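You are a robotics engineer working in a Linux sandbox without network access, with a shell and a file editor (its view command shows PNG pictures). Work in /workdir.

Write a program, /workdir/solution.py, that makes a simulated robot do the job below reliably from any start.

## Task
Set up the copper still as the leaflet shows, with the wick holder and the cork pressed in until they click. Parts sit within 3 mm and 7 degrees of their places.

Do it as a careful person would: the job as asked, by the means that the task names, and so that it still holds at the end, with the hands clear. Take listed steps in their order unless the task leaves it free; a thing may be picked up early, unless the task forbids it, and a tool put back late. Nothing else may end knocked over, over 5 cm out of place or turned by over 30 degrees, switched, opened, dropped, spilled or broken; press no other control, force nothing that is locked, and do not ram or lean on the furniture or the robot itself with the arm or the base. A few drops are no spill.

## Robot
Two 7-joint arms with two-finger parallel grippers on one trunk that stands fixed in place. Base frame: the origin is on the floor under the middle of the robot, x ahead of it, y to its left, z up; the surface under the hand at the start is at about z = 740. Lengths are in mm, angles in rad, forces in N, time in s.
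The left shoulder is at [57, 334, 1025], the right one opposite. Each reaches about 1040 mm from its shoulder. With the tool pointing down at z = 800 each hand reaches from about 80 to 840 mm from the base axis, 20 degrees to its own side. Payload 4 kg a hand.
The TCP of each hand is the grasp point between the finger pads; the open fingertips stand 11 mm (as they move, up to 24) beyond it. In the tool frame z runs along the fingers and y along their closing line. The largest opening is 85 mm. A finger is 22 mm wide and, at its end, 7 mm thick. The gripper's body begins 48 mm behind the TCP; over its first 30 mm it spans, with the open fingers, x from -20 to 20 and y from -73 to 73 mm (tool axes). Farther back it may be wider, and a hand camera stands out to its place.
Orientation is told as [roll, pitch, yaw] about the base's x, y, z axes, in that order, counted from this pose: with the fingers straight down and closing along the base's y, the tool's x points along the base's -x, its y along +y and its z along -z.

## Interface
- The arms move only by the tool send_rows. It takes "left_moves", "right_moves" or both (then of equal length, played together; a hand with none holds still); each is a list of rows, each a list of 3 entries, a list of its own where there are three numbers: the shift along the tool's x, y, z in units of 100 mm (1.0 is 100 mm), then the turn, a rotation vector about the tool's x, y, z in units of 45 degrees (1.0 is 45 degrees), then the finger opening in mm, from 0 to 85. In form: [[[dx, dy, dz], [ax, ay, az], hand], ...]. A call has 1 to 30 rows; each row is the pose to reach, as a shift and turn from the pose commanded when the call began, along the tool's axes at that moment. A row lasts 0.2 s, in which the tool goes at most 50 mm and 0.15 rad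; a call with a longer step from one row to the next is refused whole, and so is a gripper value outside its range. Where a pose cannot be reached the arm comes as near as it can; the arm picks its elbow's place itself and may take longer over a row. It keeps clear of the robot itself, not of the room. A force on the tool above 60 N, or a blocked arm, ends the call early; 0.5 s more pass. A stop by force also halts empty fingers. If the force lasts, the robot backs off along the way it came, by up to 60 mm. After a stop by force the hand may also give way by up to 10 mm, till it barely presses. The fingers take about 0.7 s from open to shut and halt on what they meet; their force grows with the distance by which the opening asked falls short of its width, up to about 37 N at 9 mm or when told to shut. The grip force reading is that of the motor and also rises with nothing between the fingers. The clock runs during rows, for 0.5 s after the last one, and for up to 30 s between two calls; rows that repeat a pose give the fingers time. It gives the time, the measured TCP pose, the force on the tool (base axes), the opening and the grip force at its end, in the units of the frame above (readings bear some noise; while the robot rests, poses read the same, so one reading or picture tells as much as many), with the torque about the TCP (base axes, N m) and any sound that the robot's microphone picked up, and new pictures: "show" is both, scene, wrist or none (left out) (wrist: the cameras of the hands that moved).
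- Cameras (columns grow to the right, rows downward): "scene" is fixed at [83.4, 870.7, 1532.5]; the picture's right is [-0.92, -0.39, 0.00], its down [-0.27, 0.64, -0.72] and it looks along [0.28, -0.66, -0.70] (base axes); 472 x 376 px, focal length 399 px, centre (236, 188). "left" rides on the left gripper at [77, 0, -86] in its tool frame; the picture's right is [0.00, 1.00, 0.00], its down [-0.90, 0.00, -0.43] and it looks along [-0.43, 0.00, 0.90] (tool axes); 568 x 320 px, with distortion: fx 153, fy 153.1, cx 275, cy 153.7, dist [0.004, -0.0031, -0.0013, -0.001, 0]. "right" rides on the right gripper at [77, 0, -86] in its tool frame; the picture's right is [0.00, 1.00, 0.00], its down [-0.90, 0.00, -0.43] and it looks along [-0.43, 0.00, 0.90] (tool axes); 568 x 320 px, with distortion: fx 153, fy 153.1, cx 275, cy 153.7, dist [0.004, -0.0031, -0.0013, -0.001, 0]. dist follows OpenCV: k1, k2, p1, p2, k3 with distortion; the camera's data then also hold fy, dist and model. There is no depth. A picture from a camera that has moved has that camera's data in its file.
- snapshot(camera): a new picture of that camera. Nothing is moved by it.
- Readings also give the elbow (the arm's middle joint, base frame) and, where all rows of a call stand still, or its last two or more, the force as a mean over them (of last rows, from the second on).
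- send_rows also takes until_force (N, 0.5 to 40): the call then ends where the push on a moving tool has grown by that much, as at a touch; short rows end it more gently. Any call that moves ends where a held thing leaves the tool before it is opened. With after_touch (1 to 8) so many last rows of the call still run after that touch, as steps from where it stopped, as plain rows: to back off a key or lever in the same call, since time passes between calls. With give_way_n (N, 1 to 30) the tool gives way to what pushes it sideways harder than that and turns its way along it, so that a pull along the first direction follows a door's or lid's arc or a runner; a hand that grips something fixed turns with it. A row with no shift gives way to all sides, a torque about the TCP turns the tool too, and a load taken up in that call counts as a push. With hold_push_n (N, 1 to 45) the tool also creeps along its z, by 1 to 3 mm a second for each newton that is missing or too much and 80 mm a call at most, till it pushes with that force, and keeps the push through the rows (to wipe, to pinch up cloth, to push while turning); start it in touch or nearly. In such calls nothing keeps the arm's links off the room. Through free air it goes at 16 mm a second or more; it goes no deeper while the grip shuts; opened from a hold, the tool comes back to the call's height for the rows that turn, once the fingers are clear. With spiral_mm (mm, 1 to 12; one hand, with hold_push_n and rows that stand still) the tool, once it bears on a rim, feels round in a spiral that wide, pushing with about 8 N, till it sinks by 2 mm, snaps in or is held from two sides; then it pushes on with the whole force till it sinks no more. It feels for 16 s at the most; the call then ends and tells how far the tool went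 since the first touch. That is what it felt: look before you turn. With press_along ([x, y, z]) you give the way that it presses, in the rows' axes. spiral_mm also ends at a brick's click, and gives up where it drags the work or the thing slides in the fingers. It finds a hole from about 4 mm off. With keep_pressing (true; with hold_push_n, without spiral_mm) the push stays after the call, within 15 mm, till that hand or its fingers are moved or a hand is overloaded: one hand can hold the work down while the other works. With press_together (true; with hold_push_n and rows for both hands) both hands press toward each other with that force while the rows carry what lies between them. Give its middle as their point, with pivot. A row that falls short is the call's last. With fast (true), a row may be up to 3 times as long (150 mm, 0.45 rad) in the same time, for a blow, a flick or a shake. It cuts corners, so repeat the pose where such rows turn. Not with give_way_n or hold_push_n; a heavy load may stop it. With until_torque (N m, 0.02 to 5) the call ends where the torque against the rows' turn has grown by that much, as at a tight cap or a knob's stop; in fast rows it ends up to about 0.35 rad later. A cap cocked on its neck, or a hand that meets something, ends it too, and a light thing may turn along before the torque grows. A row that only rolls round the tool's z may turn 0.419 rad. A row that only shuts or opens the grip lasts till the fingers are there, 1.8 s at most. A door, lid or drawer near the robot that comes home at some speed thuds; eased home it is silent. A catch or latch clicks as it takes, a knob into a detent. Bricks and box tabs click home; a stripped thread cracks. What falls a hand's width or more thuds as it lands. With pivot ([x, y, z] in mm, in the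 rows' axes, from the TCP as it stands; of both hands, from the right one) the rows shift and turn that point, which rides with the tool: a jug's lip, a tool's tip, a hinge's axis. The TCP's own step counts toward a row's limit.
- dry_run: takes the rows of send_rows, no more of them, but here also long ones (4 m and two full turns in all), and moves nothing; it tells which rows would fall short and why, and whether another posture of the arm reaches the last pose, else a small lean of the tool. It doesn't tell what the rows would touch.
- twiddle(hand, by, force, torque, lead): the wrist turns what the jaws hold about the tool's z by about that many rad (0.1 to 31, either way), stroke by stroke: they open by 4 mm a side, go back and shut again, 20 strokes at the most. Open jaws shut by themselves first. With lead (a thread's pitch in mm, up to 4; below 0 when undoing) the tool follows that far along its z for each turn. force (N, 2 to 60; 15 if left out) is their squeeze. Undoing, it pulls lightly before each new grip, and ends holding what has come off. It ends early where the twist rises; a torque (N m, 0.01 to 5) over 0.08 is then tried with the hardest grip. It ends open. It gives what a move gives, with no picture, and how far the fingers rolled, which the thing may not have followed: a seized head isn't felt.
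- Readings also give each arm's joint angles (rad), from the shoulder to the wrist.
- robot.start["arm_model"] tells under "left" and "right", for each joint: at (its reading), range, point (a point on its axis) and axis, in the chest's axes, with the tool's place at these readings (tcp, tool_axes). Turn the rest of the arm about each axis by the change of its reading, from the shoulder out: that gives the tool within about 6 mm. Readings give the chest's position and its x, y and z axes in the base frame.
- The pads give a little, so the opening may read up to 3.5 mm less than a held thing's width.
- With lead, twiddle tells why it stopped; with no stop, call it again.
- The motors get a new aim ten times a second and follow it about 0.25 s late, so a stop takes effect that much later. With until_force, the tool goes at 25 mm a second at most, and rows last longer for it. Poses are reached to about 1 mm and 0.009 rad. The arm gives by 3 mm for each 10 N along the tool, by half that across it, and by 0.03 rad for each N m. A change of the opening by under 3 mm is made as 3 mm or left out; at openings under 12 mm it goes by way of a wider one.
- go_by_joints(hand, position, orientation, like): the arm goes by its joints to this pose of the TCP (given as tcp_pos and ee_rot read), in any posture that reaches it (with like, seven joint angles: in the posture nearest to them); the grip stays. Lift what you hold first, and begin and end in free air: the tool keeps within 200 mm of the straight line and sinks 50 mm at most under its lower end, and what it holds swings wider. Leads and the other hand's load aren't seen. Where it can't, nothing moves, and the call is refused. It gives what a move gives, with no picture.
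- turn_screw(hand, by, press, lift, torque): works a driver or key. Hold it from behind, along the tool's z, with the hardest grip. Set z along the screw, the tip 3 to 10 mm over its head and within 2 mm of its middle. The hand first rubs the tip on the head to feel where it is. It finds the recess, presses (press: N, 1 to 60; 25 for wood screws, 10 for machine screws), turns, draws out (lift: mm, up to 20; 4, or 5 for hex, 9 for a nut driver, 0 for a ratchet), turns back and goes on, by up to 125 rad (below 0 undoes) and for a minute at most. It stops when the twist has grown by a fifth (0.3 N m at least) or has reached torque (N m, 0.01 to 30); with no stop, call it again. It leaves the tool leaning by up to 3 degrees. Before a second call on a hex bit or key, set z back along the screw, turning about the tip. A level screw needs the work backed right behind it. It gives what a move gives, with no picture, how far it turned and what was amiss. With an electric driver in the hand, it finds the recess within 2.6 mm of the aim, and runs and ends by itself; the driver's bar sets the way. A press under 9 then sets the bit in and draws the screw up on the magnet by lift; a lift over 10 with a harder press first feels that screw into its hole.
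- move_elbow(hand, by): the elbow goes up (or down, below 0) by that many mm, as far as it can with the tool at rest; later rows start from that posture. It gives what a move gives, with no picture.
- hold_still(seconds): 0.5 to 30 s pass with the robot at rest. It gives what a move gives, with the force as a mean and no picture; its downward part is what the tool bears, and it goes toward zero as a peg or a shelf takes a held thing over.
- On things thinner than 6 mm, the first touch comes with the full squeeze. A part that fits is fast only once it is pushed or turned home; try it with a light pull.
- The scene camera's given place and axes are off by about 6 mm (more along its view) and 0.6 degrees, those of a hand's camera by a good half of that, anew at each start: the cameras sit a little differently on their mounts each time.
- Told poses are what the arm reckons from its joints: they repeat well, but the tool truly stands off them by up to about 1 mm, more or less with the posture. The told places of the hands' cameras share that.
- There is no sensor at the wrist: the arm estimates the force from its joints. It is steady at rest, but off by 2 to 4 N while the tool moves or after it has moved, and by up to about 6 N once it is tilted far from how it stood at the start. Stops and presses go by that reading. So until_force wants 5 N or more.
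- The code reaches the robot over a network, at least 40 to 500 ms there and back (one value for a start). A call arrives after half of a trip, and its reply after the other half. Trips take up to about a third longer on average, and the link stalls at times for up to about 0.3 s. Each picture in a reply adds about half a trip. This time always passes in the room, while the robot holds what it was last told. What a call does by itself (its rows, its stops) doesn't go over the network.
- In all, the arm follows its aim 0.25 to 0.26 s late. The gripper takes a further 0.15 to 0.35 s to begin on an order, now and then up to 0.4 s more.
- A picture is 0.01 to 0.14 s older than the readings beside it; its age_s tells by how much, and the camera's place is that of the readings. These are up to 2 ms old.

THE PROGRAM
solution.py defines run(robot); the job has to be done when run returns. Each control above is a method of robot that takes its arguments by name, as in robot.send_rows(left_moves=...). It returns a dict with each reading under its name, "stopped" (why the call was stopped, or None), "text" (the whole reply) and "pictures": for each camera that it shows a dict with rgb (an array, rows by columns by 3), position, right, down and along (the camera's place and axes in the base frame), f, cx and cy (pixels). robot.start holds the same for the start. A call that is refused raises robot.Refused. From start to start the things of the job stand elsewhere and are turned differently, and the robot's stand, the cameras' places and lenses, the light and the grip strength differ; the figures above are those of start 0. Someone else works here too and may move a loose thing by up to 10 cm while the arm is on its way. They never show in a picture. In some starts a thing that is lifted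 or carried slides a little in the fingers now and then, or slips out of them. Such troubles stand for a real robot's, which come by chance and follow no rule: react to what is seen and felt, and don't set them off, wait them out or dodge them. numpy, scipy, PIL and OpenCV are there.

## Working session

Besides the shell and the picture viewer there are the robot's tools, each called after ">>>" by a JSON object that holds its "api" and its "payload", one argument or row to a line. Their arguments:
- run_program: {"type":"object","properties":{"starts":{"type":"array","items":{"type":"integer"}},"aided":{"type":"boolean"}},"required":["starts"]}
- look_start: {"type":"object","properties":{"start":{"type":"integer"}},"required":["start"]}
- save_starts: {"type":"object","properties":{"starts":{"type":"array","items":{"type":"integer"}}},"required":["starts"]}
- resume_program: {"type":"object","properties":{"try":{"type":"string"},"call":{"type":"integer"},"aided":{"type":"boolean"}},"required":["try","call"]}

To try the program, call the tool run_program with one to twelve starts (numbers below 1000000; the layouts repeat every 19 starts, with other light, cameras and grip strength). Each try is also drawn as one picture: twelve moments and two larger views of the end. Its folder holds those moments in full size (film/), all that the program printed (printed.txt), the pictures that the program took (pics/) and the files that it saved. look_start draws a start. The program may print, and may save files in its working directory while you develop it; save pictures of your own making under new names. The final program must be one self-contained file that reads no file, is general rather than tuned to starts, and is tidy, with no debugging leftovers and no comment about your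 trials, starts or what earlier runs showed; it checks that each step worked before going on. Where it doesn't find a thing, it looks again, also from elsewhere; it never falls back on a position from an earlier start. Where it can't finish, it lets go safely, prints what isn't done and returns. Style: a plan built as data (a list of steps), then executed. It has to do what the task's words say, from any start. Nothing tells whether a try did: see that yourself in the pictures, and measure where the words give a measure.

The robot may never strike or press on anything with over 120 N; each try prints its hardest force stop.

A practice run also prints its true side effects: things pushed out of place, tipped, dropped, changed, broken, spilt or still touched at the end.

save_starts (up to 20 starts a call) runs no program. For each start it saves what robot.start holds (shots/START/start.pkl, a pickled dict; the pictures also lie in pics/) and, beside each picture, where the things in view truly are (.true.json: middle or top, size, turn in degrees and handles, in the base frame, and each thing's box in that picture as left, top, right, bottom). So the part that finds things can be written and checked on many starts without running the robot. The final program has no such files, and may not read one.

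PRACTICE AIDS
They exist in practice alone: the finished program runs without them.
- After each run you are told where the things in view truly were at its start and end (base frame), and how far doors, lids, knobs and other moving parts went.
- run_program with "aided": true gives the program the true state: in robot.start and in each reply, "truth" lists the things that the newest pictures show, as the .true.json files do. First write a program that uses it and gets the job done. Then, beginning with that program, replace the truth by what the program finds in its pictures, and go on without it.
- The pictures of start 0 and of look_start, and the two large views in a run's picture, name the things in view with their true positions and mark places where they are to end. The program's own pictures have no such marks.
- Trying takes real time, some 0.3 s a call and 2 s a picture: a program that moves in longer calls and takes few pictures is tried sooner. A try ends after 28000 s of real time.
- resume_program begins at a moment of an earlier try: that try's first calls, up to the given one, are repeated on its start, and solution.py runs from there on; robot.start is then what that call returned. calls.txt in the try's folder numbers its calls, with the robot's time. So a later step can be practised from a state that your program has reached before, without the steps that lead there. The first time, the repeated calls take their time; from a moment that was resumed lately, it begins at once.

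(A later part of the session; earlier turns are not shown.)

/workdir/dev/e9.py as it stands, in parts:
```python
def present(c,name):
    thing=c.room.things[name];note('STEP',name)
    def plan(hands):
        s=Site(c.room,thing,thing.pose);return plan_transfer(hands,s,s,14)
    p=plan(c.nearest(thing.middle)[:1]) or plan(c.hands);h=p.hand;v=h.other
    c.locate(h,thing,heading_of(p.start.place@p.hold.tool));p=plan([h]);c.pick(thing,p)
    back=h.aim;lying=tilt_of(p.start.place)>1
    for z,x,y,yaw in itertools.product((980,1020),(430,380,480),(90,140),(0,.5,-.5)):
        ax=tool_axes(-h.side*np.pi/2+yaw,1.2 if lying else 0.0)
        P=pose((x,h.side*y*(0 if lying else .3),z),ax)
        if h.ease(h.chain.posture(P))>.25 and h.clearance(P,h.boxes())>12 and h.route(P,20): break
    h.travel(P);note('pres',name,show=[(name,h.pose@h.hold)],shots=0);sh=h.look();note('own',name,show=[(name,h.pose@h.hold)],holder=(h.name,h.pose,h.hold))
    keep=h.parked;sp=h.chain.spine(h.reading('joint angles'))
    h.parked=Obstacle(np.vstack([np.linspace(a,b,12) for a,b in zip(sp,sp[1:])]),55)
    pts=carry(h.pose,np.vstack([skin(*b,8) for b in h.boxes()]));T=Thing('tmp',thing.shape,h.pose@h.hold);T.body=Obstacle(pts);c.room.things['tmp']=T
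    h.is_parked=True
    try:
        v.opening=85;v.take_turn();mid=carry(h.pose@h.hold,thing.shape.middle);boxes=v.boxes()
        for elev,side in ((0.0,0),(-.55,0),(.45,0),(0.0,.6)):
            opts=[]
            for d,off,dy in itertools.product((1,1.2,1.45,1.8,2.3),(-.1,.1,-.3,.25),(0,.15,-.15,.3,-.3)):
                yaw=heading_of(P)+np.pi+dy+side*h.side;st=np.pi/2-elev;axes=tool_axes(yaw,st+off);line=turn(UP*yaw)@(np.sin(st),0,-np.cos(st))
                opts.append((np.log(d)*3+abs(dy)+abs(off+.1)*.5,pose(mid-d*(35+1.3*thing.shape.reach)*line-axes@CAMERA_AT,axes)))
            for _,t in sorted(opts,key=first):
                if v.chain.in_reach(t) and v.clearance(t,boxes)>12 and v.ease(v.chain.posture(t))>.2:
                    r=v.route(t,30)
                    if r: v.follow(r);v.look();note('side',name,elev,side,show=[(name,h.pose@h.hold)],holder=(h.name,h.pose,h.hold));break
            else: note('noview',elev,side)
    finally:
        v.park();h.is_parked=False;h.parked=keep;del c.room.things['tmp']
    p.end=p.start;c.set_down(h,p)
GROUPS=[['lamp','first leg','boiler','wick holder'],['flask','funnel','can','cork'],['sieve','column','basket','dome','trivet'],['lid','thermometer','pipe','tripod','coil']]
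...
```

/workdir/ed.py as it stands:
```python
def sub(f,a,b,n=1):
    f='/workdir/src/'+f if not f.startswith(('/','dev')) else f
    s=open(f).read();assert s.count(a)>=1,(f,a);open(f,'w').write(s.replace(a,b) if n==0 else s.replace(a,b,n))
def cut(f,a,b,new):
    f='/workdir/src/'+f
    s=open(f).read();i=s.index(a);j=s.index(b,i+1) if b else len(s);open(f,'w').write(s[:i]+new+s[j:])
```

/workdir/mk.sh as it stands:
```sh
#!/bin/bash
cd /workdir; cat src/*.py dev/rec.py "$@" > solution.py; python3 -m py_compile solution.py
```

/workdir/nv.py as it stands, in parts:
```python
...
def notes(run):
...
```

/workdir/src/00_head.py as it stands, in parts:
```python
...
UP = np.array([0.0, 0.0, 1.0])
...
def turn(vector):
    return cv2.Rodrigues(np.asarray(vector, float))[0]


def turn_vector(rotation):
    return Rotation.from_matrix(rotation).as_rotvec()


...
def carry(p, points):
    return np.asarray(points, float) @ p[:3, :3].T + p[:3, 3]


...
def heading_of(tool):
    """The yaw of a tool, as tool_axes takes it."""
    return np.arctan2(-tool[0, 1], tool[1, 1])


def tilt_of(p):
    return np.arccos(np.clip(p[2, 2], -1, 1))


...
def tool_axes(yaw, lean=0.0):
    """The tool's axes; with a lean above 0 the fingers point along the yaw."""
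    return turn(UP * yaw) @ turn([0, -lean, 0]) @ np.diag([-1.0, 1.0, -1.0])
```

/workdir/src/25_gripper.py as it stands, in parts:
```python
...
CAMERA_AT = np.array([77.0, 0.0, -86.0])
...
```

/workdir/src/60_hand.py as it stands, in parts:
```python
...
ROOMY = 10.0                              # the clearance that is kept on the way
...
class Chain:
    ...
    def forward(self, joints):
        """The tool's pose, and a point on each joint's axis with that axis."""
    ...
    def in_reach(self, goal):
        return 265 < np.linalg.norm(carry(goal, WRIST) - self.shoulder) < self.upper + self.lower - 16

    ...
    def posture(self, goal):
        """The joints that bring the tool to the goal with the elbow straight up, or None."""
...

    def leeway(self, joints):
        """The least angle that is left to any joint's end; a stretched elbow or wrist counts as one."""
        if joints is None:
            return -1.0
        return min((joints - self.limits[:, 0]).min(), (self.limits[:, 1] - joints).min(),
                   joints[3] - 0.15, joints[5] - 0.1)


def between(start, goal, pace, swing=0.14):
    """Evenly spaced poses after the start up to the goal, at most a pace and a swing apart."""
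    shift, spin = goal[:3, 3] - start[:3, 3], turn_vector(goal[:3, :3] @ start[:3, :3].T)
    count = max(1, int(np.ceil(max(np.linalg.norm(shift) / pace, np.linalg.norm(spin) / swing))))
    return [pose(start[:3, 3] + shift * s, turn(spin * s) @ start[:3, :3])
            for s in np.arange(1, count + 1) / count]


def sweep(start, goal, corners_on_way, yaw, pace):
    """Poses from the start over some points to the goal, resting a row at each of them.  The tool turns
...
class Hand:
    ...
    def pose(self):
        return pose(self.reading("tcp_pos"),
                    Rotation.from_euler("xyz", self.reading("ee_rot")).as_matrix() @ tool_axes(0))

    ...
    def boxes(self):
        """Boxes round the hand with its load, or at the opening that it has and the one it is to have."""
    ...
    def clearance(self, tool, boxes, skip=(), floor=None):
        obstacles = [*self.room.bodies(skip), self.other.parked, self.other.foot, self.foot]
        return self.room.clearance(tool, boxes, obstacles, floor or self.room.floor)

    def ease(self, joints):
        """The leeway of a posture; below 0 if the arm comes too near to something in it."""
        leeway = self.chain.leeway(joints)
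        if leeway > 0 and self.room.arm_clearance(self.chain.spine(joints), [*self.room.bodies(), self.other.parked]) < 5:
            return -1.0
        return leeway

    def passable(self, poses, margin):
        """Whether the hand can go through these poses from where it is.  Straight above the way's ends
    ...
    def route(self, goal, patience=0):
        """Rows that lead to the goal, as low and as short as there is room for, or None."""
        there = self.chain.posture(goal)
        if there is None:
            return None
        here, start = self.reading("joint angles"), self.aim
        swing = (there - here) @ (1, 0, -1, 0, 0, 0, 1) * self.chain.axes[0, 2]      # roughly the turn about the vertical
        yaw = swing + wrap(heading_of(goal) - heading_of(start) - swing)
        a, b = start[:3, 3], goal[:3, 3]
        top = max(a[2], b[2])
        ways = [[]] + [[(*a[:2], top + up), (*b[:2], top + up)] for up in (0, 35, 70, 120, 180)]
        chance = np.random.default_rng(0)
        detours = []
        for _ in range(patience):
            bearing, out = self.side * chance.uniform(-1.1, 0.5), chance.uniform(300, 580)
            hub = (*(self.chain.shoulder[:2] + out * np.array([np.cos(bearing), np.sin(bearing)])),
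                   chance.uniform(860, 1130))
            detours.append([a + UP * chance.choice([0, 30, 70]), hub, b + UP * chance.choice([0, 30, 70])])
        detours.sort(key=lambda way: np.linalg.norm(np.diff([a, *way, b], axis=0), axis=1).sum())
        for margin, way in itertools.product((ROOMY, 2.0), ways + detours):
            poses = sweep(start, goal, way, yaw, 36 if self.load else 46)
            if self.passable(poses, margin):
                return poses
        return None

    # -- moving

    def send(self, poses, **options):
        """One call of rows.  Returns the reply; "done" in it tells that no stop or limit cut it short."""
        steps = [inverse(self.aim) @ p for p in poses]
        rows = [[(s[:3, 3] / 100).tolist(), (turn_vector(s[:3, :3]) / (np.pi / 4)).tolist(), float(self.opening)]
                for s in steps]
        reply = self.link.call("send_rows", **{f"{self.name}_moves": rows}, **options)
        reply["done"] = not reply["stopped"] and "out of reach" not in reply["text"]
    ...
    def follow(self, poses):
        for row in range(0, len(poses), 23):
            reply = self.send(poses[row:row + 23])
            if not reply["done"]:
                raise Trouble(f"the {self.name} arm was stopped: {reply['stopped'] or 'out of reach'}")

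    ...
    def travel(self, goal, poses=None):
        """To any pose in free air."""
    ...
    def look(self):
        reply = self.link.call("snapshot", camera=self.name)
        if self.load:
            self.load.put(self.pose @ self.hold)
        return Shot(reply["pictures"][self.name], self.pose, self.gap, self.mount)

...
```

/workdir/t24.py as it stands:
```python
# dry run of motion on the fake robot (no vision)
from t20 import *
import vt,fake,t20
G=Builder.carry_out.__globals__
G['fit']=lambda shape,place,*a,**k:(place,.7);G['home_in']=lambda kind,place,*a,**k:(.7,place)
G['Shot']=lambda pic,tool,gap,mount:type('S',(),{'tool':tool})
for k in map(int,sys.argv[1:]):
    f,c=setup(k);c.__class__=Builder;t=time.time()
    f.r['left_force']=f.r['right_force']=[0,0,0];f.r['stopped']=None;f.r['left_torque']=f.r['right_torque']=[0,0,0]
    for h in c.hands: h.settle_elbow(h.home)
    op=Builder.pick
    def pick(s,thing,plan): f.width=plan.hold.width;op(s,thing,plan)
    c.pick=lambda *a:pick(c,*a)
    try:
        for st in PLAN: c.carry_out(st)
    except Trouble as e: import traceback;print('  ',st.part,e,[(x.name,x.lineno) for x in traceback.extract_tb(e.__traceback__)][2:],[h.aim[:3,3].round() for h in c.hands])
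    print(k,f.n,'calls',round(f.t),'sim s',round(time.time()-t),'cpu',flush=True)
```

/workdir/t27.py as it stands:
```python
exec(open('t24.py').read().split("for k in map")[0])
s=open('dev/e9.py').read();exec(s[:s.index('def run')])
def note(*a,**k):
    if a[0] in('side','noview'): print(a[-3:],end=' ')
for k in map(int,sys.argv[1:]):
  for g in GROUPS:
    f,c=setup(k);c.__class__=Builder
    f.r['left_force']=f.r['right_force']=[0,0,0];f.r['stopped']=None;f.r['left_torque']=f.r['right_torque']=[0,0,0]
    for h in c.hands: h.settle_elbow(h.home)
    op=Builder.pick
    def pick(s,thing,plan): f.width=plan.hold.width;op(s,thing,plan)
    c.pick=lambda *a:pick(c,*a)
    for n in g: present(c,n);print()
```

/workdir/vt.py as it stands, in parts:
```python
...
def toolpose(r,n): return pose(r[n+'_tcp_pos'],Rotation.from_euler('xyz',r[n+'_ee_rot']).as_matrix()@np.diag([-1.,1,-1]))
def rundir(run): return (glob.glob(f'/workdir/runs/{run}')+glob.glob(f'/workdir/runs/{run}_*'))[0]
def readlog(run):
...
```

```bash
cd /workdir && python3 - <<'E'
from ed import *
cut('60_hand.py','        chance = np.random.default_rng(0)\n','    # -- moving','''        chance, pace = np.random.default_rng(0), 36 if self.load else 46
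        detours, postures = [], [there]
        for _ in range(patience):
            bearing, out = self.side * chance.uniform(-1.1, 0.5), chance.uniform(300, 580)
            hub = (*(self.chain.shoulder[:2] + out * np.array([np.cos(bearing), np.sin(bearing)])),
                   chance.uniform(860, 1130))
            detours.append([a + UP * chance.choice([0, 30, 70]), hub, b + UP * chance.choice([0, 30, 70])])
            postures.append((here + there) / 2 + chance.normal((0, -0.3, 0, 0, 0, 0, 0), 0.25))
        detours.sort(key=lambda way: np.linalg.norm(np.diff([a, *way, b], axis=0), axis=1).sum())
        for margin in (ROOMY, 2.0):
            for poses in itertools.chain((sweep(start, goal, way, yaw, pace) for way in ways + detours),
                                         (self.chain.arc([here, via, there], goal, pace) for via in postures)):
                if self.passable(poses, margin):
                    return poses
        return None

''')
sub('60_hand.py','''    def leeway(self, joints):''','''    def arc(self, postures, goal, pace):
        """The tool's poses, row by row, on an even way of the joints through these postures."""
        tools = [self.forward(joints)[0] for a, b in zip(postures, postures[1:])
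                 for joints in np.linspace(a, b, int(np.abs(b - a).max() / 0.1) + 2)[1:]]
        tools = [self.forward(postures[0])[0], *tools[:-1], goal]
        return [p for a, b in zip(tools, tools[1:]) for p in between(a, b, pace - 6, 0.12)]

    def leeway(self, joints):''')
sub('dev/e9.py','''    for z,x,y,yaw in itertools.product((980,1020),(430,380,480),(90,140),(0,.5,-.5)):
        ax=tool_axes(-h.side*np.pi/2+yaw,1.2 if lying else 0.0)
        P=pose((x,h.side*y*(0 if lying else .3),z),ax)
''','''    for z,x,y,yaw in itertools.product((1020,980),(620,570,520),(60,120),(0,.2,-.2)):
        ax=tool_axes(-h.side*(np.pi/2-.3)+yaw,1.2) if lying else tool_axes(h.side*.65+np.pi+yaw,-tilt_of(h.hold@pose(rotation=tool_axes(0)))*np.sign(h.hold[0,2]))
        P=pose((x-100*lying,h.side*y*(0 if lying else 1),z),ax)
''')
sub('dev/e9.py','''                    if r: v.follow(r);v.look();note('side',name,elev,side,''','''                    if r: v.follow(r);v.look();note('side',name,elev,side,int(np.linalg.norm(carry(t,CAMERA_AT)-mid)),int(np.degrees(tilt_of(P@h.hold))),''')
sub('dev/e9.py',"(-.55,0),(.45,0),(0.0,.6)","(-.45,0),(.35,0),(0.0,-.5)")
sub('/workdir/t27.py',"a[-3:]","a[1:]")
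E
python3 t27.py 9 2>&1 | cut -c1-200 | awk '/LEEWAY/{n++; if(n>3) next} {print}'
```

```text
(0.0, 0) (-0.45, 0) (0.35, 0) (0.0, -0.5) 
(0.0, 0) (-0.45, 0) ('first leg', 0.35, 0, 174, 0) (0.0, -0.5) 
(0.0, 0) (-0.45, 0) ('boiler', 0.35, 0, 234, 0) ('boiler', 0.0, -0.5, 183, 0) 
('wick holder', 0.0, 0, 52, 154) ('wick holder', -0.45, 0, 52, 154) ('wick holder', 0.35, 0, 52, 154) ('wick holder', 0.0, -0.5, 120, 154) 
(0.0, 0) (-0.45, 0) ('flask', 0.35, 0, 170, 0) (0.0, -0.5) 
(0.0, 0) (-0.45, 0) (0.35, 0) (0.0, -0.5) 
(0.0, 0) (-0.45, 0) ('can', 0.35, 0, 192, 0) (0.0, -0.5) 
(0.0, 0) (-0.45, 0) (0.35, 0) (0.0, -0.5) 
(0.0, 0) (-0.45, 0) (0.35, 0) (0.0, -0.5) 
(0.0, 0) (-0.45, 0) ('column', 0.35, 0, 201, 0) (0.0, -0.5) 
(0.0, 0) (-0.45, 0) (0.35, 0) (0.0, -0.5) 
(0.0, 0) (-0.45, 0) ('dome', 0.35, 0, 198, 0) (0.0, -0.5) 
(0.0, 0) (-0.45, 0) ('trivet', 0.35, 0, 218, 0) ('trivet', 0.0, -0.5, 279, 0) 
(0.0, 0) (-0.45, 0) ('lid', 0.35, 0, 169, 0) (0.0, -0.5) 
(0.0, 0) (-0.45, 0) (0.35, 0) (0.0, -0.5) 
(0.0, 0) (-0.45, 0) ('pipe', 0.35, 0, 205, 0) ('pipe', 0.0, -0.5, 205, 0) 
(0.0, 0) (-0.45, 0) ('tripod', 0.35, 0, 214, 0) (0.0, -0.5) 
('coil', 0.0, 0, 117, 154) ('coil', -0.45, 0, 117, 154) ('coil', 0.35, 0, 117, 154) ('coil', 0.0, -0.5, 117, 154) 
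```

```bash
cd /workdir && python3 - <<'E'
from ed import *
sub('dev/e9.py',"yaw=heading_of(P)+np.pi+dy+side*h.side;st=np.pi/2-elev;","yaw=heading_of(P)+dy+side*h.side;st=-(np.pi/2-elev);")
sub('dev/e9.py',"(-.45,0),(.35,0),(0.0,-.5)","(-.4,0),(.35,0),(0.0,-.5)")
E
python3 t27.py 9 2>&1 | cut -c1-200 | awk '/LEEWAY/{n++; if(n>3) next} {print}'
```

```text
(0.0, 0) (-0.4, 0) (0.35, 0) (0.0, -0.5) 
(0.0, 0) (-0.4, 0) (0.35, 0) (0.0, -0.5) 
(0.0, 0) (-0.4, 0) (0.35, 0) ('boiler', 0.0, -0.5, 234, 0) 
('wick holder', 0.0, 0, 52, 154) ('wick holder', -0.4, 0, 52, 154) ('wick holder', 0.35, 0, 52, 154) ('wick holder', 0.0, -0.5, 94, 154) 
(0.0, 0) (-0.4, 0) ('flask', 0.35, 0, 170, 0) (0.0, -0.5) 
(0.0, 0) (-0.4, 0) (0.35, 0) (0.0, -0.5) 
(0.0, 0) (-0.4, 0) ('can', 0.35, 0, 246, 0) (0.0, -0.5) 
(0.0, 0) (-0.4, 0) (0.35, 0) (0.0, -0.5) 
(0.0, 0) (-0.4, 0) (0.35, 0) (0.0, -0.5) 
(0.0, 0) (-0.4, 0) ('column', 0.35, 0, 201, 0) (0.0, -0.5) 
(0.0, 0) (-0.4, 0) (0.35, 0) (0.0, -0.5) 
(0.0, 0) (-0.4, 0) (0.35, 0) (0.0, -0.5) 
(0.0, 0) (-0.4, 0) (0.35, 0) ('trivet', 0.0, -0.5, 279, 0) 
(0.0, 0) (-0.4, 0) (0.35, 0) (0.0, -0.5) 
(0.0, 0) (-0.4, 0) (0.35, 0) (0.0, -0.5) 
(0.0, 0) (-0.4, 0) (0.35, 0) ('pipe', 0.0, -0.5, 255, 0) 
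(0.0, 0) (-0.4, 0) ('tripod', 0.35, 0, 274, 0) (0.0, -0.5) 
('coil', 0.0, 0, 117, 154) ('coil', -0.4, 0, 117, 154) ('coil', 0.35, 0, 117, 154) ('coil', 0.0, -0.5, 117, 154) 
```

```bash
cd /workdir && python3 - <<'E'
s=open('t27.py').read().replace("exec(s[:s.index('def run')])","""s=s.replace("            else: note('noview',elev,side)","            else:\\n                t=sorted(opts,key=first)[0][1];print(P[:3,3],P[:3,0],t[:3,3],t[:3,2],t[:3,0],v.chain.in_reach(t),v.clearance(t,boxes),v.chain.posture(t),v.ease(v.chain.posture(t)),{k:round(float(c.room.clearance(t,boxes,[o],0))) for k,o in dict(tmp=T.body,park=h.parked,leaf=c.room.things['leaflet'].body).items()})");exec(s[:s.index('def run')]);GROUPS=[['lamp']]""")
open('t28.py','w').write(s)
E
python3 t28.py 9
```

```text
[ 620.   60. 1020.] [ 0.64  0.73 -0.25] [638.86  81.46 937.5 ] [0.66 0.75 0.1 ] [-0.07 -0.08  1.  ] True 21.817871 [ 0.44  1.09  0.    1.91  0.4  -1.54 -0.05] -1.6447700681364503 {'tmp': 22, 'park': 30, 'leaf': 30}
[ 620.   60. 1020.] [ 0.64  0.73 -0.25] [655.05  99.9  952.48] [0.58 0.66 0.48] [-0.32 -0.36  0.88] True 21.612297 [ 0.49  1.36  0.    1.58  0.33 -1.88 -0.07] -1.9844704098103483 {'tmp': 22, 'park': 30, 'leaf': 30}
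[ 620.   60. 1020.] [ 0.64  0.73 -0.25] [622.47  62.81 933.17] [ 0.64  0.73 -0.25] [0.16 0.19 0.97] True 25.070877 [ 0.43  0.82  0.    2.02  0.47 -1.05 -0.14] -1.1527307896472876 {'tmp': 25, 'park': 30, 'leaf': 30}
[ 620.   60. 1020.] [ 0.64  0.73 -0.25] [645.75  71.39 937.5 ] [0.93 0.34 0.1 ] [-0.09 -0.03  1.  ] True 20.163086 [ 0.78  1.09  0.    1.9  -0.43 -1.54  0.06] -1.6407632541215433 {'tmp': 20, 'park': 30, 'leaf': 30}
```

```bash
cd /workdir && python3 - <<'E'
s=open('dev/e9.py').read()
a=s.index("    for z,x,y,yaw in");b=s.index("    h.travel(P)")
s=s[:a]+'''    up=pose(rotation=turn(turn_vector(h.hold[:3,:3]@tool_axes(0))*(0,1,0)))@pose(rotation=tool_axes(0)) if not lying else pose(rotation=turn([0,np.pi/2+np.arctan2(-h.hold[2,2]*np.sign(h.hold[0,2]),abs(h.hold[0,2])),0]))@pose(rotation=tool_axes(0))
    up[:3,3]=carry(h.hold,thing.shape.middle)
    def view(P,elev,side,d=1,off=-.1,dy=0):
        yaw=dy+side;st=-(np.pi/2-elev);axes=tool_axes(yaw,st+off);line=turn(UP*yaw)@(np.sin(st),0,-np.cos(st))
        return P@up@pose(-d*(38+1.3*thing.shape.reach)*line-axes@CAMERA_AT,axes)
    VIEWS=((0.0,0),(-.45,0),(.3,0),(-.1,.6));rng=np.random.default_rng(0);C=[]
    for i in range(700):
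        P=pose(rng.uniform((330,-150,900),(600,150,1150)),tool_axes(rng.uniform(0,6.3),rng.uniform(-1.5,1.5)))
        e=h.ease(h.chain.posture(P))
        if e>.25 and h.clearance(P,h.boxes())>15: C.append((sum(min(.3,max(0,v.chain.leeway(v.chain.posture(view(P,*w))))) for w in VIEWS)-.02*abs(np.pi-tilt_of(P)),P))
    for _,P in sorted(C,key=first)[::-1]:
        if h.route(P,20): break
'''+s[b:]
a=s.index("        for elev,side in");b=s.index("            for _,t in sorted(opts")
s=s[:a]+'''        for elev,side in VIEWS:
            opts=[(np.log(d)*3+abs(dy)+abs(off+.1)*.5,view(P,elev,side,d,off,dy)) for d,off,dy in itertools.product((1,1.2,1.45,1.8,2.3),(-.1,.1,-.3,.25),(0,.15,-.15,.3,-.3))]
'''+s[b:]
open('dev/e9.py','w').write(s)
E
python3 t27.py 9 2>&1 | cut -c1-200 | awk '/LEEWAY/{n++; if(n>3) next} {print}'
```

```text
('lamp', 0.0, 0, 71, 61) ('lamp', -0.45, 0, 71, 61) ('lamp', 0.3, 0, 71, 61) ('lamp', -0.1, 0.6, 71, 61) 
('first leg', 0.0, 0, 78, 56) ('first leg', -0.45, 0, 78, 56) ('first leg', 0.3, 0, 78, 56) ('first leg', -0.1, 0.6, 78, 56) 
('boiler', 0.0, 0, 104, 55) ('boiler', -0.45, 0, 104, 55) ('boiler', 0.3, 0, 104, 55) ('boiler', -0.1, 0.6, 104, 55) 
('wick holder', 0.0, 0, 99, 25) ('wick holder', -0.45, 0, 55, 25) (0.3, 0) (-0.1, 0.6) 
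('flask', 0.0, 0, 77, 46) ('flask', -0.45, 0, 77, 46) ('flask', 0.3, 0, 77, 46) ('flask', -0.1, 0.6, 77, 46) 
('funnel', 0.0, 0, 68, 53) ('funnel', -0.45, 0, 68, 53) ('funnel', 0.3, 0, 68, 53) ('funnel', -0.1, 0.6, 68, 53) 
('can', 0.0, 0, 109, 39) ('can', -0.45, 0, 109, 39) ('can', 0.3, 0, 109, 39) ('can', -0.1, 0.6, 109, 39) 
('cork', 0.0, 0, 56, 60) ('cork', -0.45, 0, 56, 60) ('cork', 0.3, 0, 56, 60) ('cork', -0.1, 0.6, 56, 60) 
('sieve', 0.0, 0, 72, 56) ('sieve', -0.45, 0, 72, 56) ('sieve', 0.3, 0, 72, 56) ('sieve', -0.1, 0.6, 72, 56) 
('column', 0.0, 0, 90, 56) ('column', -0.45, 0, 90, 56) ('column', 0.3, 0, 90, 56) ('column', -0.1, 0.6, 90, 56) 
('basket', 0.0, 0, 81, 55) ('basket', -0.45, 0, 81, 55) ('basket', 0.3, 0, 81, 55) ('basket', -0.1, 0.6, 81, 55) 
('dome', 0.0, 0, 89, 56) ('dome', -0.45, 0, 89, 56) ('dome', 0.3, 0, 89, 56) ('dome', -0.1, 0.6, 89, 56) 
('trivet', 0.0, 0, 124, 69) ('trivet', -0.45, 0, 124, 69) ('trivet', 0.3, 0, 124, 69) ('trivet', -0.1, 0.6, 124, 69) 
('lid', 0.0, 0, 76, 53) ('lid', -0.45, 0, 76, 53) ('lid', 0.3, 0, 76, 53) ('lid', -0.1, 0.6, 76, 53) 
('thermometer', 0.0, 0, 66, 61) ('thermometer', -0.45, 0, 66, 61) ('thermometer', 0.3, 0, 66, 61) ('thermometer', -0.1, 0.6, 66, 61) 
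('pipe', 0.0, 0, 144, 50) ('pipe', -0.45, 0, 144, 50) ('pipe', 0.3, 0, 144, 50) ('pipe', -0.1, 0.6, 144, 50) 
('tripod', 0.0, 0, 122, 53) ('tripod', -0.45, 0, 122, 53) ('tripod', 0.3, 0, 122, 53) ('tripod', -0.1, 0.6, 122, 53) 
('coil', 0.0, 0, 120, 13) ('coil', -0.45, 0, 120, 13) ('coil', 0.3, 0, 277, 13) (-0.1, 0.6) 
```

```bash
cd /workdir && python3 t24.py 5 2>&1 | tail -3 && ./mk.sh dev/e9.py
```

```text
5 462 calls 742 sim s 26 cpu
```

>>> {"api": "run_program", "payload": {
  "starts": [1016,1035,1054,1073,5,14,18]
}}

```text
start 1016: the program ran to its end; ended at 424 s after 191 calls; force stops 0; side effects: none; picture: runs/014_start1016/film.png
truly, at the start (base frame, mm): still board middle [580.0, 16.0, 756.0], turned -86.0 degrees; spirit lamp middle [331.0, 101.0, 753.0], turned -126.0 degrees; iron leg middle [399.0, 161.0, 786.0], turned -90.0 degrees; iron leg middle [399.0, 114.0, 786.0], turned -90.0 degrees; iron leg middle [399.0, 67.0, 786.0], turned -90.0 degrees; trivet ring middle [683.0, 453.0, 746.0], turned -56.0 degrees; copper boiler middle [618.0, 254.0, 774.0], turned 96.0 degrees; sieve plate middle [333.0, 179.0, 748.0], turned -17.0 degrees; copper column middle [368.0, 373.0, 768.0], turned 84.0 degrees; lavender basket middle [535.0, 425.0, 763.0], turned -168.0 degrees; onion dome middle [394.0, 278.0, 770.0], turned -2.0 degrees; blue flask middle [502.0, -328.0, 765.0], turned -111.0 degrees; small funnel middle [322.0, -5.0, 756.0], turned 47.0 degrees; cooler tripod middle [352.0, -309.0, 786.0], turned 25.0 degrees; cooler can middle [365.0, -494.0, 787.0], turned -92.0 degrees; cooling coil middle [484.0, -217.0, 761.0], turned 75.0 degrees
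truly, at the end (base frame, mm): still board middle [580.0, 16.0, 756.0], turned -86.0 degrees; spirit lamp middle [331.0, 101.0, 753.0], turned -126.0 degrees; iron leg middle [399.0, 161.0, 786.0], turned -90.0 degrees; iron leg middle [399.0, 114.0, 786.0], turned -90.0 degrees; iron leg middle [399.0, 67.0, 786.0], turned -90.0 degrees; trivet ring middle [683.0, 453.0, 746.0], turned -56.0 degrees; copper boiler middle [618.0, 254.0, 774.0], turned 96.0 degrees; sieve plate middle [333.0, 179.0, 748.0], turned -17.0 degrees; copper column middle [368.0, 373.0, 768.0], turned 84.0 degrees; lavender basket middle [535.0, 425.0, 763.0], turned -168.0 degrees; onion dome middle [394.0, 278.0, 770.0], turned -2.0 degrees; blue flask middle [502.0, -328.0, 765.0], turned -111.0 degrees; small funnel middle [322.0, -5.0, 756.0], turned 47.0 degrees; cooler tripod middle [352.0, -309.0, 786.0], turned 25.0 degrees; cooler can middle [366.0, -495.0, 787.0], turned -91.0 degrees; cooling coil middle [484.0, -217.0, 761.0], turned 75.0 degrees
77 END survey cpu 33 set()
191 END cpu 44 t 424.2

start 1035: the program ran to its end; ended at 355 s after 210 calls; force stops 0; side effects: none; picture: runs/014_start1035/film.png
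truly, at the start (base frame, mm): still board middle [580.0, 16.0, 756.0], turned -86.0 degrees; spirit lamp middle [331.0, 101.0, 753.0], turned -126.0 degrees; iron leg middle [399.0, 161.0, 786.0], turned -90.0 degrees; iron leg middle [399.0, 114.0, 786.0], turned -90.0 degrees; iron leg middle [399.0, 67.0, 786.0], turned -90.0 degrees; trivet ring middle [683.0, 452.0, 746.0], turned -57.0 degrees; copper boiler middle [618.0, 254.0, 774.0], turned 96.0 degrees; sieve plate middle [333.0, 179.0, 748.0], turned -17.0 degrees; copper column middle [368.0, 373.0, 768.0], turned 84.0 degrees; lavender basket middle [535.0, 425.0, 763.0], turned -168.0 degrees; onion dome middle [394.0, 278.0, 770.0], turned -2.0 degrees; blue flask middle [502.0, -329.0, 765.0], turned -112.0 degrees; small funnel middle [322.0, -5.0, 756.0], turned 47.0 degrees; cooler tripod middle [352.0, -309.0, 786.0], turned 25.0 degrees; cooler can middle [365.0, -494.0, 787.0], turned -92.0 degrees; cooling coil middle [484.0, -217.0, 761.0], turned 75.0 degrees
truly, at the end (base frame, mm): still board middle [580.0, 16.0, 756.0], turned -86.0 degrees; spirit lamp middle [331.0, 101.0, 753.0], turned -126.0 degrees; iron leg middle [399.0, 161.0, 786.0], turned -90.0 degrees; iron leg middle [399.0, 114.0, 786.0], turned -90.0 degrees; iron leg middle [399.0, 67.0, 786.0], turned -90.0 degrees; trivet ring middle [683.0, 456.0, 746.0], turned -53.0 degrees; copper boiler middle [618.0, 254.0, 774.0], turned 96.0 degrees; sieve plate middle [333.0, 178.0, 748.0], turned -20.0 degrees; copper column middle [435.0, 381.0, 768.0], turned 84.0 degrees; lavender basket middle [537.0, 425.0, 763.0], turned -162.0 degrees; onion dome middle [395.0, 277.0, 770.0], turned 3.0 degrees; small funnel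 middle [322.0, -5.0, 756.0], turned 47.0 degrees; cooler tripod middle [352.0, -309.0, 786.0], turned 25.0 degrees; cooler can middle [365.0, -494.0, 787.0], turned -92.0 degrees; cooler lid middle [628.0, -490.0, 750.0], turned 13.0 degrees; thermometer middle [457.0, 137.0, 756.0], turned 158.0 degrees
77 END survey cpu 35 set()
210 END cpu 49 t 355.1

start 1054: the program ran to its end; ended at 432 s after 222 calls; force stops 0; side effects: none; picture: runs/014_start1054/film.png
truly, at the start (base frame, mm): still board middle [580.0, 16.0, 756.0], turned -86.0 degrees; spirit lamp middle [331.0, 101.0, 753.0], turned -126.0 degrees; iron leg middle [399.0, 161.0, 786.0], turned -90.0 degrees; iron leg middle [399.0, 114.0, 786.0], turned -90.0 degrees; iron leg middle [399.0, 67.0, 786.0], turned -90.0 degrees; trivet ring middle [683.0, 453.0, 746.0], turned -56.0 degrees; copper boiler middle [618.0, 254.0, 774.0], turned 96.0 degrees; sieve plate middle [333.0, 179.0, 748.0], turned -17.0 degrees; copper column middle [368.0, 373.0, 768.0], turned 84.0 degrees; lavender basket middle [535.0, 425.0, 763.0], turned -168.0 degrees; onion dome middle [394.0, 278.0, 770.0], turned -2.0 degrees; blue flask middle [502.0, -328.0, 765.0], turned -111.0 degrees; small funnel middle [322.0, -5.0, 756.0], turned 47.0 degrees; cooler tripod middle [352.0, -309.0, 786.0], turned 25.0 degrees; cooler can middle [365.0, -494.0, 787.0], turned -92.0 degrees; cooling coil middle [484.0, -217.0, 761.0], turned 75.0 degrees
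truly, at the end (base frame, mm): still board middle [580.0, 16.0, 756.0], turned -86.0 degrees; spirit lamp middle [331.0, 101.0, 753.0], turned -126.0 degrees; iron leg middle [399.0, 161.0, 786.0], turned -90.0 degrees; iron leg middle [399.0, 114.0, 786.0], turned -90.0 degrees; iron leg middle [399.0, 67.0, 786.0], turned -90.0 degrees; trivet ring middle [683.0, 453.0, 746.0], turned -56.0 degrees; copper boiler middle [618.0, 254.0, 774.0], turned 96.0 degrees; sieve plate middle [333.0, 179.0, 748.0], turned -17.0 degrees; copper column middle [368.0, 373.0, 768.0], turned 84.0 degrees; lavender basket middle [535.0, 425.0, 763.0], turned -168.0 degrees; onion dome middle [394.0, 278.0, 770.0], turned -2.0 degrees; blue flask middle [502.0, -328.0, 765.0], turned -111.0 degrees; small funnel middle [322.0, -5.0, 756.0], turned 47.0 degrees; cooler tripod middle [353.0, -309.0, 786.0], turned 25.0 degrees; cooler can middle [365.0, -494.0, 787.0], turned -92.0 degrees; cooling coil middle [484.0, -216.0, 761.0], turned 74.0 degrees
77 END survey cpu 34 set()
222 END cpu 48 t 432.3

start 1073: the program ran to its end; ended at 348 s after 184 calls; force stops 0; side effects: none; picture: runs/014_start1073/film.png
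truly, at the start (base frame, mm): still board middle [580.0, 16.0, 756.0], turned -86.0 degrees; spirit lamp middle [331.0, 101.0, 753.0], turned -126.0 degrees; iron leg middle [399.0, 161.0, 786.0], turned -90.0 degrees; iron leg middle [399.0, 114.0, 786.0], turned -90.0 degrees; iron leg middle [399.0, 67.0, 786.0], turned -90.0 degrees; trivet ring middle [683.0, 453.0, 746.0], turned -56.0 degrees; copper boiler middle [618.0, 254.0, 774.0], turned 96.0 degrees; sieve plate middle [333.0, 179.0, 748.0], turned -17.0 degrees; copper column middle [368.0, 373.0, 768.0], turned 84.0 degrees; lavender basket middle [535.0, 425.0, 763.0], turned -168.0 degrees; onion dome middle [394.0, 278.0, 770.0], turned -2.0 degrees; blue flask middle [502.0, -328.0, 765.0], turned -111.0 degrees; small funnel middle [322.0, -5.0, 756.0], turned 47.0 degrees; cooler tripod middle [352.0, -309.0, 786.0], turned 25.0 degrees; cooler can middle [365.0, -494.0, 787.0], turned -92.0 degrees; cooling coil middle [484.0, -217.0, 761.0], turned 75.0 degrees
truly, at the end (base frame, mm): still board middle [580.0, 16.0, 756.0], turned -86.0 degrees; spirit lamp middle [331.0, 101.0, 753.0], turned -126.0 degrees; iron leg middle [400.0, 161.0, 786.0], turned -90.0 degrees; iron leg middle [399.0, 114.0, 786.0], turned -90.0 degrees; iron leg middle [400.0, 67.0, 786.0], turned -90.0 degrees; trivet ring middle [683.0, 453.0, 746.0], turned -56.0 degrees; copper boiler middle [642.0, 251.0, 774.0], turned 99.0 degrees; sieve plate middle [333.0, 179.0, 748.0], turned -17.0 degrees; copper column middle [368.0, 373.0, 768.0], turned 84.0 degrees; lavender basket middle [535.0, 425.0, 763.0], turned -168.0 degrees; onion dome middle [394.0, 278.0, 770.0], turned -2.0 degrees; small funnel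 middle [322.0, -5.0, 756.0], turned 47.0 degrees; cooler tripod middle [352.0, -309.0, 786.0], turned 25.0 degrees; cooler can middle [365.0, -494.0, 787.0], turned -92.0 degrees; cooling coil middle [484.0, -217.0, 761.0], turned 75.0 degrees; cooler lid middle [628.0, -490.0, 750.0], turned 13.0 degrees
77 END survey cpu 33 set()
184 END cpu 47 t 348.1

start 5: the program ran to its end; ended at 976 s after 567 calls; force stops 0; side effects: none; picture: runs/014_start5/film.png
truly, at the start (base frame, mm): still board middle [604.0, -42.0, 756.0], turned 64.0 degrees; spirit lamp middle [404.0, 198.0, 753.0], turned -29.0 degrees; iron leg middle [381.0, 129.0, 786.0], turned -87.0 degrees; iron leg middle [383.0, 82.0, 786.0], turned -87.0 degrees; iron leg middle [386.0, 35.0, 786.0], turned -87.0 degrees; trivet ring middle [681.0, 331.0, 746.0], turned 4.0 degrees; copper boiler middle [646.0, 179.0, 774.0], turned -87.0 degrees; sieve plate middle [363.0, 411.0, 748.0], turned -163.0 degrees; copper column middle [622.0, 440.0, 768.0], turned -3.0 degrees; lavender basket middle [539.0, 198.0, 763.0], turned -12.0 degrees; onion dome middle [467.0, 306.0, 770.0], turned 141.0 degrees; blue flask middle [369.0, -235.0, 765.0], turned -147.0 degrees; small funnel middle [497.0, -288.0, 756.0], turned 142.0 degrees; cooler tripod middle [367.0, -322.0, 786.0], turned -2.0 degrees; cooler can middle [472.0, -368.0, 787.0], turned 156.0 degrees; cooling coil middle [724.0, -464.0, 761.0], turned 111.0 degrees
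truly, at the end (base frame, mm): still board middle [602.0, -41.0, 756.0], turned 65.0 degrees; spirit lamp middle [577.0, -97.0, 771.0], turned -51.0 degrees; iron leg middle [529.0, -75.0, 792.0], turned -92.0 degrees; iron leg middle [619.0, -67.0, 792.0], turned -125.0 degrees; trivet ring middle [583.0, -92.0, 818.0], turned -55.0 degrees; copper boiler middle [575.0, -97.0, 850.0], turned -119.0 degrees; copper column middle [575.0, -98.0, 903.0], turned -96.0 degrees; lavender basket middle [573.0, -99.0, 916.0], turned -152.0 degrees; onion dome middle [575.0, -99.0, 951.0], turned 101.0 degrees; blue flask middle [632.0, 24.0, 783.0], turned -120.0 degrees; cooler tripod middle [626.0, 28.0, 804.0], turned 65.0 degrees; cooler can middle [632.0, 24.0, 889.0], turned -95.0 degrees; cooling coil middle [632.0, 24.0, 895.0], turned 81.0 degrees; cooler lid middle [632.0, 23.0, 939.0], turned -118.0 degrees; swan neck pipe middle [603.0, -39.0, 978.0], turned 65.0 degrees; thermometer middle [576.0, -100.0, 1014.0], turned 117.0 degrees
76 END survey cpu 37 set()
567 END cpu 72 t 975.6

start 14: the program ran to its end; ended at 960 s after 557 calls; force stops 0; side effects: none; picture: runs/014_start14/film.png
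truly, at the start (base frame, mm): still board middle [589.0, -30.0, 756.0], turned 93.0 degrees; spirit lamp middle [355.0, 173.0, 753.0], turned -121.0 degrees; iron leg middle [346.0, 64.0, 786.0], turned -98.0 degrees; iron leg middle [340.0, 17.0, 786.0], turned -98.0 degrees; iron leg middle [334.0, -29.0, 786.0], turned -98.0 degrees; trivet ring middle [613.0, 396.0, 746.0], turned -47.0 degrees; copper boiler middle [568.0, 224.0, 774.0], turned -18.0 degrees; sieve plate middle [339.0, 322.0, 748.0], turned -69.0 degrees; copper column middle [442.0, 218.0, 768.0], turned 14.0 degrees; lavender basket middle [482.0, 494.0, 763.0], turned 105.0 degrees; onion dome middle [443.0, 63.0, 770.0], turned -28.0 degrees; blue flask middle [487.0, -479.0, 765.0], turned 156.0 degrees; small funnel middle [367.0, -372.0, 756.0], turned -176.0 degrees; cooler tripod middle [444.0, -225.0, 786.0], turned -141.0 degrees; cooler can middle [672.0, -337.0, 787.0], turned -157.0 degrees; cooling coil middle [376.0, -505.0, 761.0], turned 98.0 degrees
truly, at the end (base frame, mm): still board middle [589.0, -30.0, 756.0], turned 93.0 degrees; spirit lamp middle [593.0, -92.0, 771.0], turned -161.0 degrees; iron leg middle [541.0, -95.0, 792.0], turned -118.0 degrees; trivet ring middle [597.0, -84.0, 818.0], turned -27.0 degrees; copper boiler middle [593.0, -91.0, 850.0], turned -48.0 degrees; copper column middle [594.0, -92.0, 903.0], turned -27.0 degrees; lavender basket middle [595.0, -93.0, 916.0], turned 175.0 degrees; onion dome middle [594.0, -92.0, 951.0], turned -57.0 degrees; blue flask middle [585.0, 42.0, 783.0], turned -144.0 degrees; cooler tripod middle [589.0, 36.0, 804.0], turned -147.0 degrees; cooler can middle [586.0, 43.0, 889.0], turned -117.0 degrees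; cooling coil middle [585.0, 42.0, 895.0], turned 83.0 degrees; cooler lid middle [586.0, 42.0, 939.0], turned -38.0 degrees; swan neck pipe middle [589.0, -26.0, 978.0], turned 94.0 degrees; thermometer middle [593.0, -93.0, 1014.0], turned 43.0 degrees; bored cork middle [593.0, -92.0, 1009.0], turned -23.0 degrees
76 END survey cpu 32 set()
557 END cpu 72 t 959.2

start 18: the program ran to its end; ended at 1148 s after 569 calls; force stops 0; side effects: none; picture: runs/014_start18/film.png
truly, at the start (base frame, mm): still board middle [518.0, -51.0, 756.0], turned -95.0 degrees; spirit lamp middle [317.0, 225.0, 753.0], turned -99.0 degrees; iron leg middle [349.0, 111.0, 786.0], turned -90.0 degrees; iron leg middle [349.0, 64.0, 786.0], turned -90.0 degrees; iron leg middle [349.0, 17.0, 786.0], turned -90.0 degrees; trivet ring middle [527.0, 409.0, 746.0], turned 37.0 degrees; copper boiler middle [584.0, 188.0, 774.0], turned 141.0 degrees; sieve plate middle [317.0, 368.0, 748.0], turned -85.0 degrees; copper column middle [448.0, 278.0, 768.0], turned 128.0 degrees; lavender basket middle [361.0, 465.0, 763.0], turned 65.0 degrees; onion dome middle [440.0, 164.0, 770.0], turned -79.0 degrees; blue flask middle [346.0, -241.0, 765.0], turned 166.0 degrees; small funnel middle [396.0, -77.0, 756.0], turned 170.0 degrees; cooler tripod middle [347.0, -344.0, 786.0], turned 101.0 degrees; cooler can middle [346.0, -548.0, 787.0], turned 145.0 degrees; cooling coil middle [610.0, -527.0, 761.0], turned 65.0 degrees
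truly, at the end (base frame, mm): still board middle [517.0, -50.0, 756.0], turned -94.0 degrees; trivet ring middle [518.0, 19.0, 818.0], turned 25.0 degrees; copper boiler middle [523.0, 12.0, 850.0], turned 131.0 degrees; copper column middle [522.0, 12.0, 903.0], turned 108.0 degrees; onion dome middle [523.0, 12.0, 951.0], turned -89.0 degrees; blue flask middle [511.0, -122.0, 783.0], turned 177.0 degrees; cooler tripod middle [508.0, -128.0, 804.0], turned 145.0 degrees; cooler can middle [513.0, -122.0, 889.0], turned -144.0 degrees; cooling coil middle [513.0, -122.0, 895.0], turned 57.0 degrees; cooler lid middle [513.0, -123.0, 939.0], turned 125.0 degrees; swan neck pipe middle [518.0, -54.0, 978.0], turned -94.0 degrees; thermometer middle [524.0, 12.0, 1014.0], turned 153.0 degrees; small parts rest middle [350.0, -30.0, 753.0], turned -90.0 degrees; leaflet middle [796.0, -35.0, 873.0], turned -81.0 degrees
78 END survey cpu 35 set()
569 END cpu 78 t 1146.7
```

```bash
cd /workdir && cat > ns.py <<'E'
# python3 ns.py RUN : compact notes, one line per step
import sys,re,glob
for run in sys.argv[1:]:
  for d in sorted(glob.glob(f'/workdir/runs/{run}')+glob.glob(f'/workdir/runs/{run}_*')):
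    print('==',d[14:],end='')
    for l in open(d+'/notes.txt'):
        l=re.sub(r'\[ +','[',re.sub(' +',' ',l.strip()));w=l.split(' ',2)
        if len(w)<2: print(l);continue
        n,k,rest=(w+[''])[:3];snap=' SNAP'*('heard: snap' in rest)+' THUD'*('thud' in rest)+' CLICK'*('click' in rest)
        v=re.findall(r'\[[^\[\]]*\]',rest)
        if k=='STEP': print(f'\n{n} {rest[:6]}:',end='')
        elif k=='plan': print(' '+('RELAY ' if 'relay' in rest else '')+re.search('left|right',rest)[0][0]+v[1].replace('.0',''),end='')
        elif k=='insert': print(f" ins{v[0]}{re.search(r'left (\S+)',rest)[1]}",end='')
        elif k in('push','push20','spiral'): print(f" {k}{v[0]}{snap}{' HELD'*('two sides' in rest)}",end='')
        elif k=='press': print(' press',*rest.split()[:2],snap,end='')
        elif k=='inspect': print(f" q{rest[:4]} off{v[1]} t{rest.split()[-1]}",end='')
        elif k=='slid': print(' SLID',end='')
        elif k in('TROUBLE','seek','END','!'): print(f' <{n} {k} {rest[:150]}>',end='')
    print()
E
python3 ns.py 014_start5 014_start14 014_start18
```

```text
== 014_start5 <76 END survey cpu 37 set()>
76 lamp: r[0 0] ins[-0.0 -0.2]-0.2 q0.73 off[0.2 0.3 0.4] t1.3
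101 flask: l[0 0] ins[0.5 0.7]-0.2 q0.69 off[-0.5 0.8 1.5] t0.9
124 wick h: r[18 72] ins[-0.2 0.0]2.8 push[-0.3 0.1 2.7] spiral[5.7 -2.4 0.7] push20[3.0 -1.9 -3.6] SNAP press -0.3 -1.4  q0.49 off[3.4 -2.3 -0.2] t0.5
160 funnel: r[0 0] ins[1.1 -0.2]0.0 q0.85 off[-0.3 -0.7 1.3] t1.4
180 first : r[0 0] ins[-0.6 0.7]0.0 q0.67 off[0.5 0.3 1.0] t0.3
202 second: r[0 0] ins[-0.4 0.5]0.1 q0.68 off[3.0 -1.2 1.0] t2.7
223 third : r[0 0] ins[-0.2 0.8]-0.0 q0.68 off[2.9 -0.8 1.3] t2.4
244 trivet: l[0 0] ins[0.5 -0.6]5.8 push[0.7 -0.9 5.5] spiral[1.0 0.8 -0.2] HELD q0.5  off[0.3 1.4 -1.7] t3.3
272 tripod: l[14 14] ins[-0.1 0.4]3.8 SLID push[0.8 0.2 -0.3] q0.64 off[2.5 0.3 1.7] t1.5
295 boiler: l[0 0] ins[-0.2 -0.3]-0.6 q0.68 off[-0.6 -1.2 1.5] t1.2
316 can: r[14 14] SLID ins[0.1 0.7]-0.6 q0.64 off[-0.6 2.8 0.4] t2.0
340 sieve: l[14 14] SLID ins[0.4 0.1]-0.5 q0.65 off[-1.0 0.2 0.9] t1.4
365 coil: r[20 86] ins[0.2 0.2]-0.1 q0.7  off[-0.9 1.2 -0.4] t0.3
389 column: l[14 14] ins[0.2 -0.1]8.9 push[0.5 -0.5 8.7] spiral[-1.3 1.1 -1.3] HELD q0.62 off[-2.6 -0.3 1.4] t1.0
418 lid: r[14 14] ins[-0.3 0.1]-0.2 q0.76 off[0.6 0.0 0.0] t0.5
443 basket: l[14 14] ins[0.1 -0.5]6.7 q0.52 off[-4.4 -2.4 7.3] t0.9
470 dome: r[14 14] ins[0.1 0.7]-3.1 q0.68 off[-0.6 -0.5 -1.0] t0.5
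493 pipe: r[14 14] ins[0.1 0.6]-1.4 q0.65 off[0.7 -0.1 -1.3] t1.3
518 cork: r[0 0] ins[0.1 0.4]-4.0 push20[-0.0 0.5 -8.8] press -5.0 -6.4  SNAP q0.67 off[1.2 -1.5 -1.6] t0.7
546 thermo: r[33 57] ins[-0.4 0.5]-4.1 q0.79 off[0.3 -2.6 -6.3] t0.8 <567 END cpu 72 t 975.6>
== 014_start14 <76 END survey cpu 32 set()>
76 lamp: r[0 0] ins[0.1 0.3]-0.1 q0.68 off[-0.1 0.1 -0.1] t1.6
101 flask: r[0 0] ins[0.3 0.5]0.1 q0.68 off[-0.9 -0.2 1.3] t0.7
122 wick h: RELAY l[4 4] r[18 72] ins[0.5 0.4]3.8 push[0.0 0.5 1.1] push20[0.5 0.9 -2.4] SNAP press 0.3 -0.6  q0.75 off[0.3 -0.1 -0.3] t0.8
171 funnel: l[14 14] ins[0.2 -0.7]0.0 q0.91 off[0.1 0.7 1.9] t1.8
195 first : r[0 0] ins[-0.2 -0.3]-0.0 q0.56 off[0.2 0.0 1.2] t0.4
219 second: r[0 0] ins[0.4 -0.1]0.2 q0.58 off[1.1 0.1 1.7] t0.5
240 third : l[0 0] ins[-0.4 -0.5]0.1 q0.63 off[3.4 -1.3 1.3] t3.4
264 trivet: l[0 0] ins[0.8 -0.8]0.3 q0.57 off[0.1 -0.1 1.9] t0.6
284 tripod: l[0 0] ins[0.3 -0.4]5.6 push[0.5 -0.5 5.4] spiral[0.6 -1.4 -0.1] HELD q0.63 off[1.2 -1.9 1.5] t1.5
309 boiler: l[0 0] ins[0.2 -0.1]-0.5 q0.69 off[-0.5 0.5 1.5] t1.0
329 can: r[0 0] ins[-0.5 -0.7]-0.1 q0.65 off[0.9 -0.9 1.1] t1.2
353 sieve: r[0 0] ins[0.2 -0.1]-0.2 q0.71 off[0.4 -0.1 0.0] t3.4
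374 coil: r[33 57] SLID ins[0.1 0.0]1.8 SLID q0.68 off[1.6 1.3 0.2] t0.4
395 column: r[0 0] ins[0.3 -0.2]-0.9 q0.65 off[1.5 0.6 1.5] t1.0
415 lid: r[14 14] ins[-0.1 -0.7]0.2 q0.7  off[0.7 -0.3 1.1] t0.3
435 basket: l[14 14] ins[0.0 -0.4]7.1 q0.49 off[0.8 -1.3 4.1] t0.6
462 dome: r[0 0] ins[0.0 0.1]-2.9 q0.65 off[1.9 -0.7 -1.8] t0.6
485 pipe: r[14 14] ins[0.3 0.2]-1.4 SLID q0.63 off[2.2 3.4 -0.5] t1.7
509 cork: r[0 0] ins[0.3 -0.0]-4.5 push20[0.1 0.5 -7.4] SNAP press -5.1 -5.3  q0.69 off[1.8 -0.4 -1.4] t0.4
537 thermo: r[14 14] ins[0.2 0.6]-3.7 q0.74 off[0.7 -0.6 -5.0] t1.7 <557 END cpu 72 t 959.2>
== 014_start18 <78 END survey cpu 35 set()>
78 lamp: r[0 0] ins[1.1 0.1]0.1 q0.69 off[0.4 0.8 0.1] t1.1
103 flask: l[0 0] ins[0.3 0.3]-0.3 q0.67 off[0.0 0.1 1.3] t0.4
126 wick h: RELAY r[0 0] l[18 72] ins[-0.6 0.5]3.1 push[-0.5 0.4 2.1] push20[-0.6 0.1 -3.6] SNAP press -1.0 -1.1  q0.74 off[0.6 -0.2 0.2] t0.5
177 funnel: l[0 0] ins[0.0 0.1]0.3 q0.89 off[-0.2 0.1 1.4] t1.4
198 first : r[0 0] ins[0.3 -0.1]-0.1 q0.57 off[0.1 0.8 0.9] t0.9
222 second: r[0 0] ins[0.3 0.3]-0.3 q0.61 off[-0.1 1.1 1.1] t0.8
242 third : r[0 0] ins[0.3 0.0]0.1 q0.62 off[0.5 0.5 0.7] t0.5
263 trivet: l[0 0] ins[0.2 -0.1]0.1 q0.62 off[-1.4 0.2 1.6] t0.8
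287 tripod: l[14 14] ins[0.3 -0.1]5.4 push[0.5 -0.4 5.1] spiral[0.5 -0.1 -0.2] HELD q0.68 off[-0.7 2.8 1.7] t2.1
312 boiler: l[0 0] ins[0.5 0.4]-0.5 q0.66 off[0.5 0.6 1.3] t0.9
333 can: r[29 29] ins[-0.4 -0.3]0.1 q0.67 off[0.3 -1.7 0.5] t1.1
359 sieve: r[14 14] ins[0.0 0.2]0.1 q0.64 off[2.3 0.7 -0.2] t2.7
382 coil: r[20 86] ins[-0.6 -0.5]1.1 q0.64 off[1.0 -2.3 -1.5] t0.5
405 column: r[14 14] ins[-0.3 0.5]-1.0 q0.64 off[0.7 0.0 1.7] t0.7
426 lid: r[0 0] ins[0.4 0.4]-0.1 q0.73 off[2.6 -1.9 0.9] t0.5
446 basket: l[0 0] ins[0.0 0.2]6.9 SLID q0.58 off[0.8 -0.9 4.5] t0.2
471 dome: r[0 0] ins[0.4 0.5]-3.0 q0.74 off[1.3 0.5 -2.1] t0.5
494 pipe: r[0 0] ins[-0.6 0.1]-1.5 q0.64 off[1.7 0.8 -2.0] t0.3
516 cork: l[0 0] ins[-0.1 0.1]1.5 push20[0.4 -1.1 0.1] press -4.4 -5.8  SNAP q0.66 off[1.5 0.1 -2.0] t0.7
549 thermo: l[14 14] ins[0.2 -0.2]-4.0 SLID q0.78 off[2.5 -1.3 -4.9] t2.4 <569 END cpu 78 t 1146.7>
```

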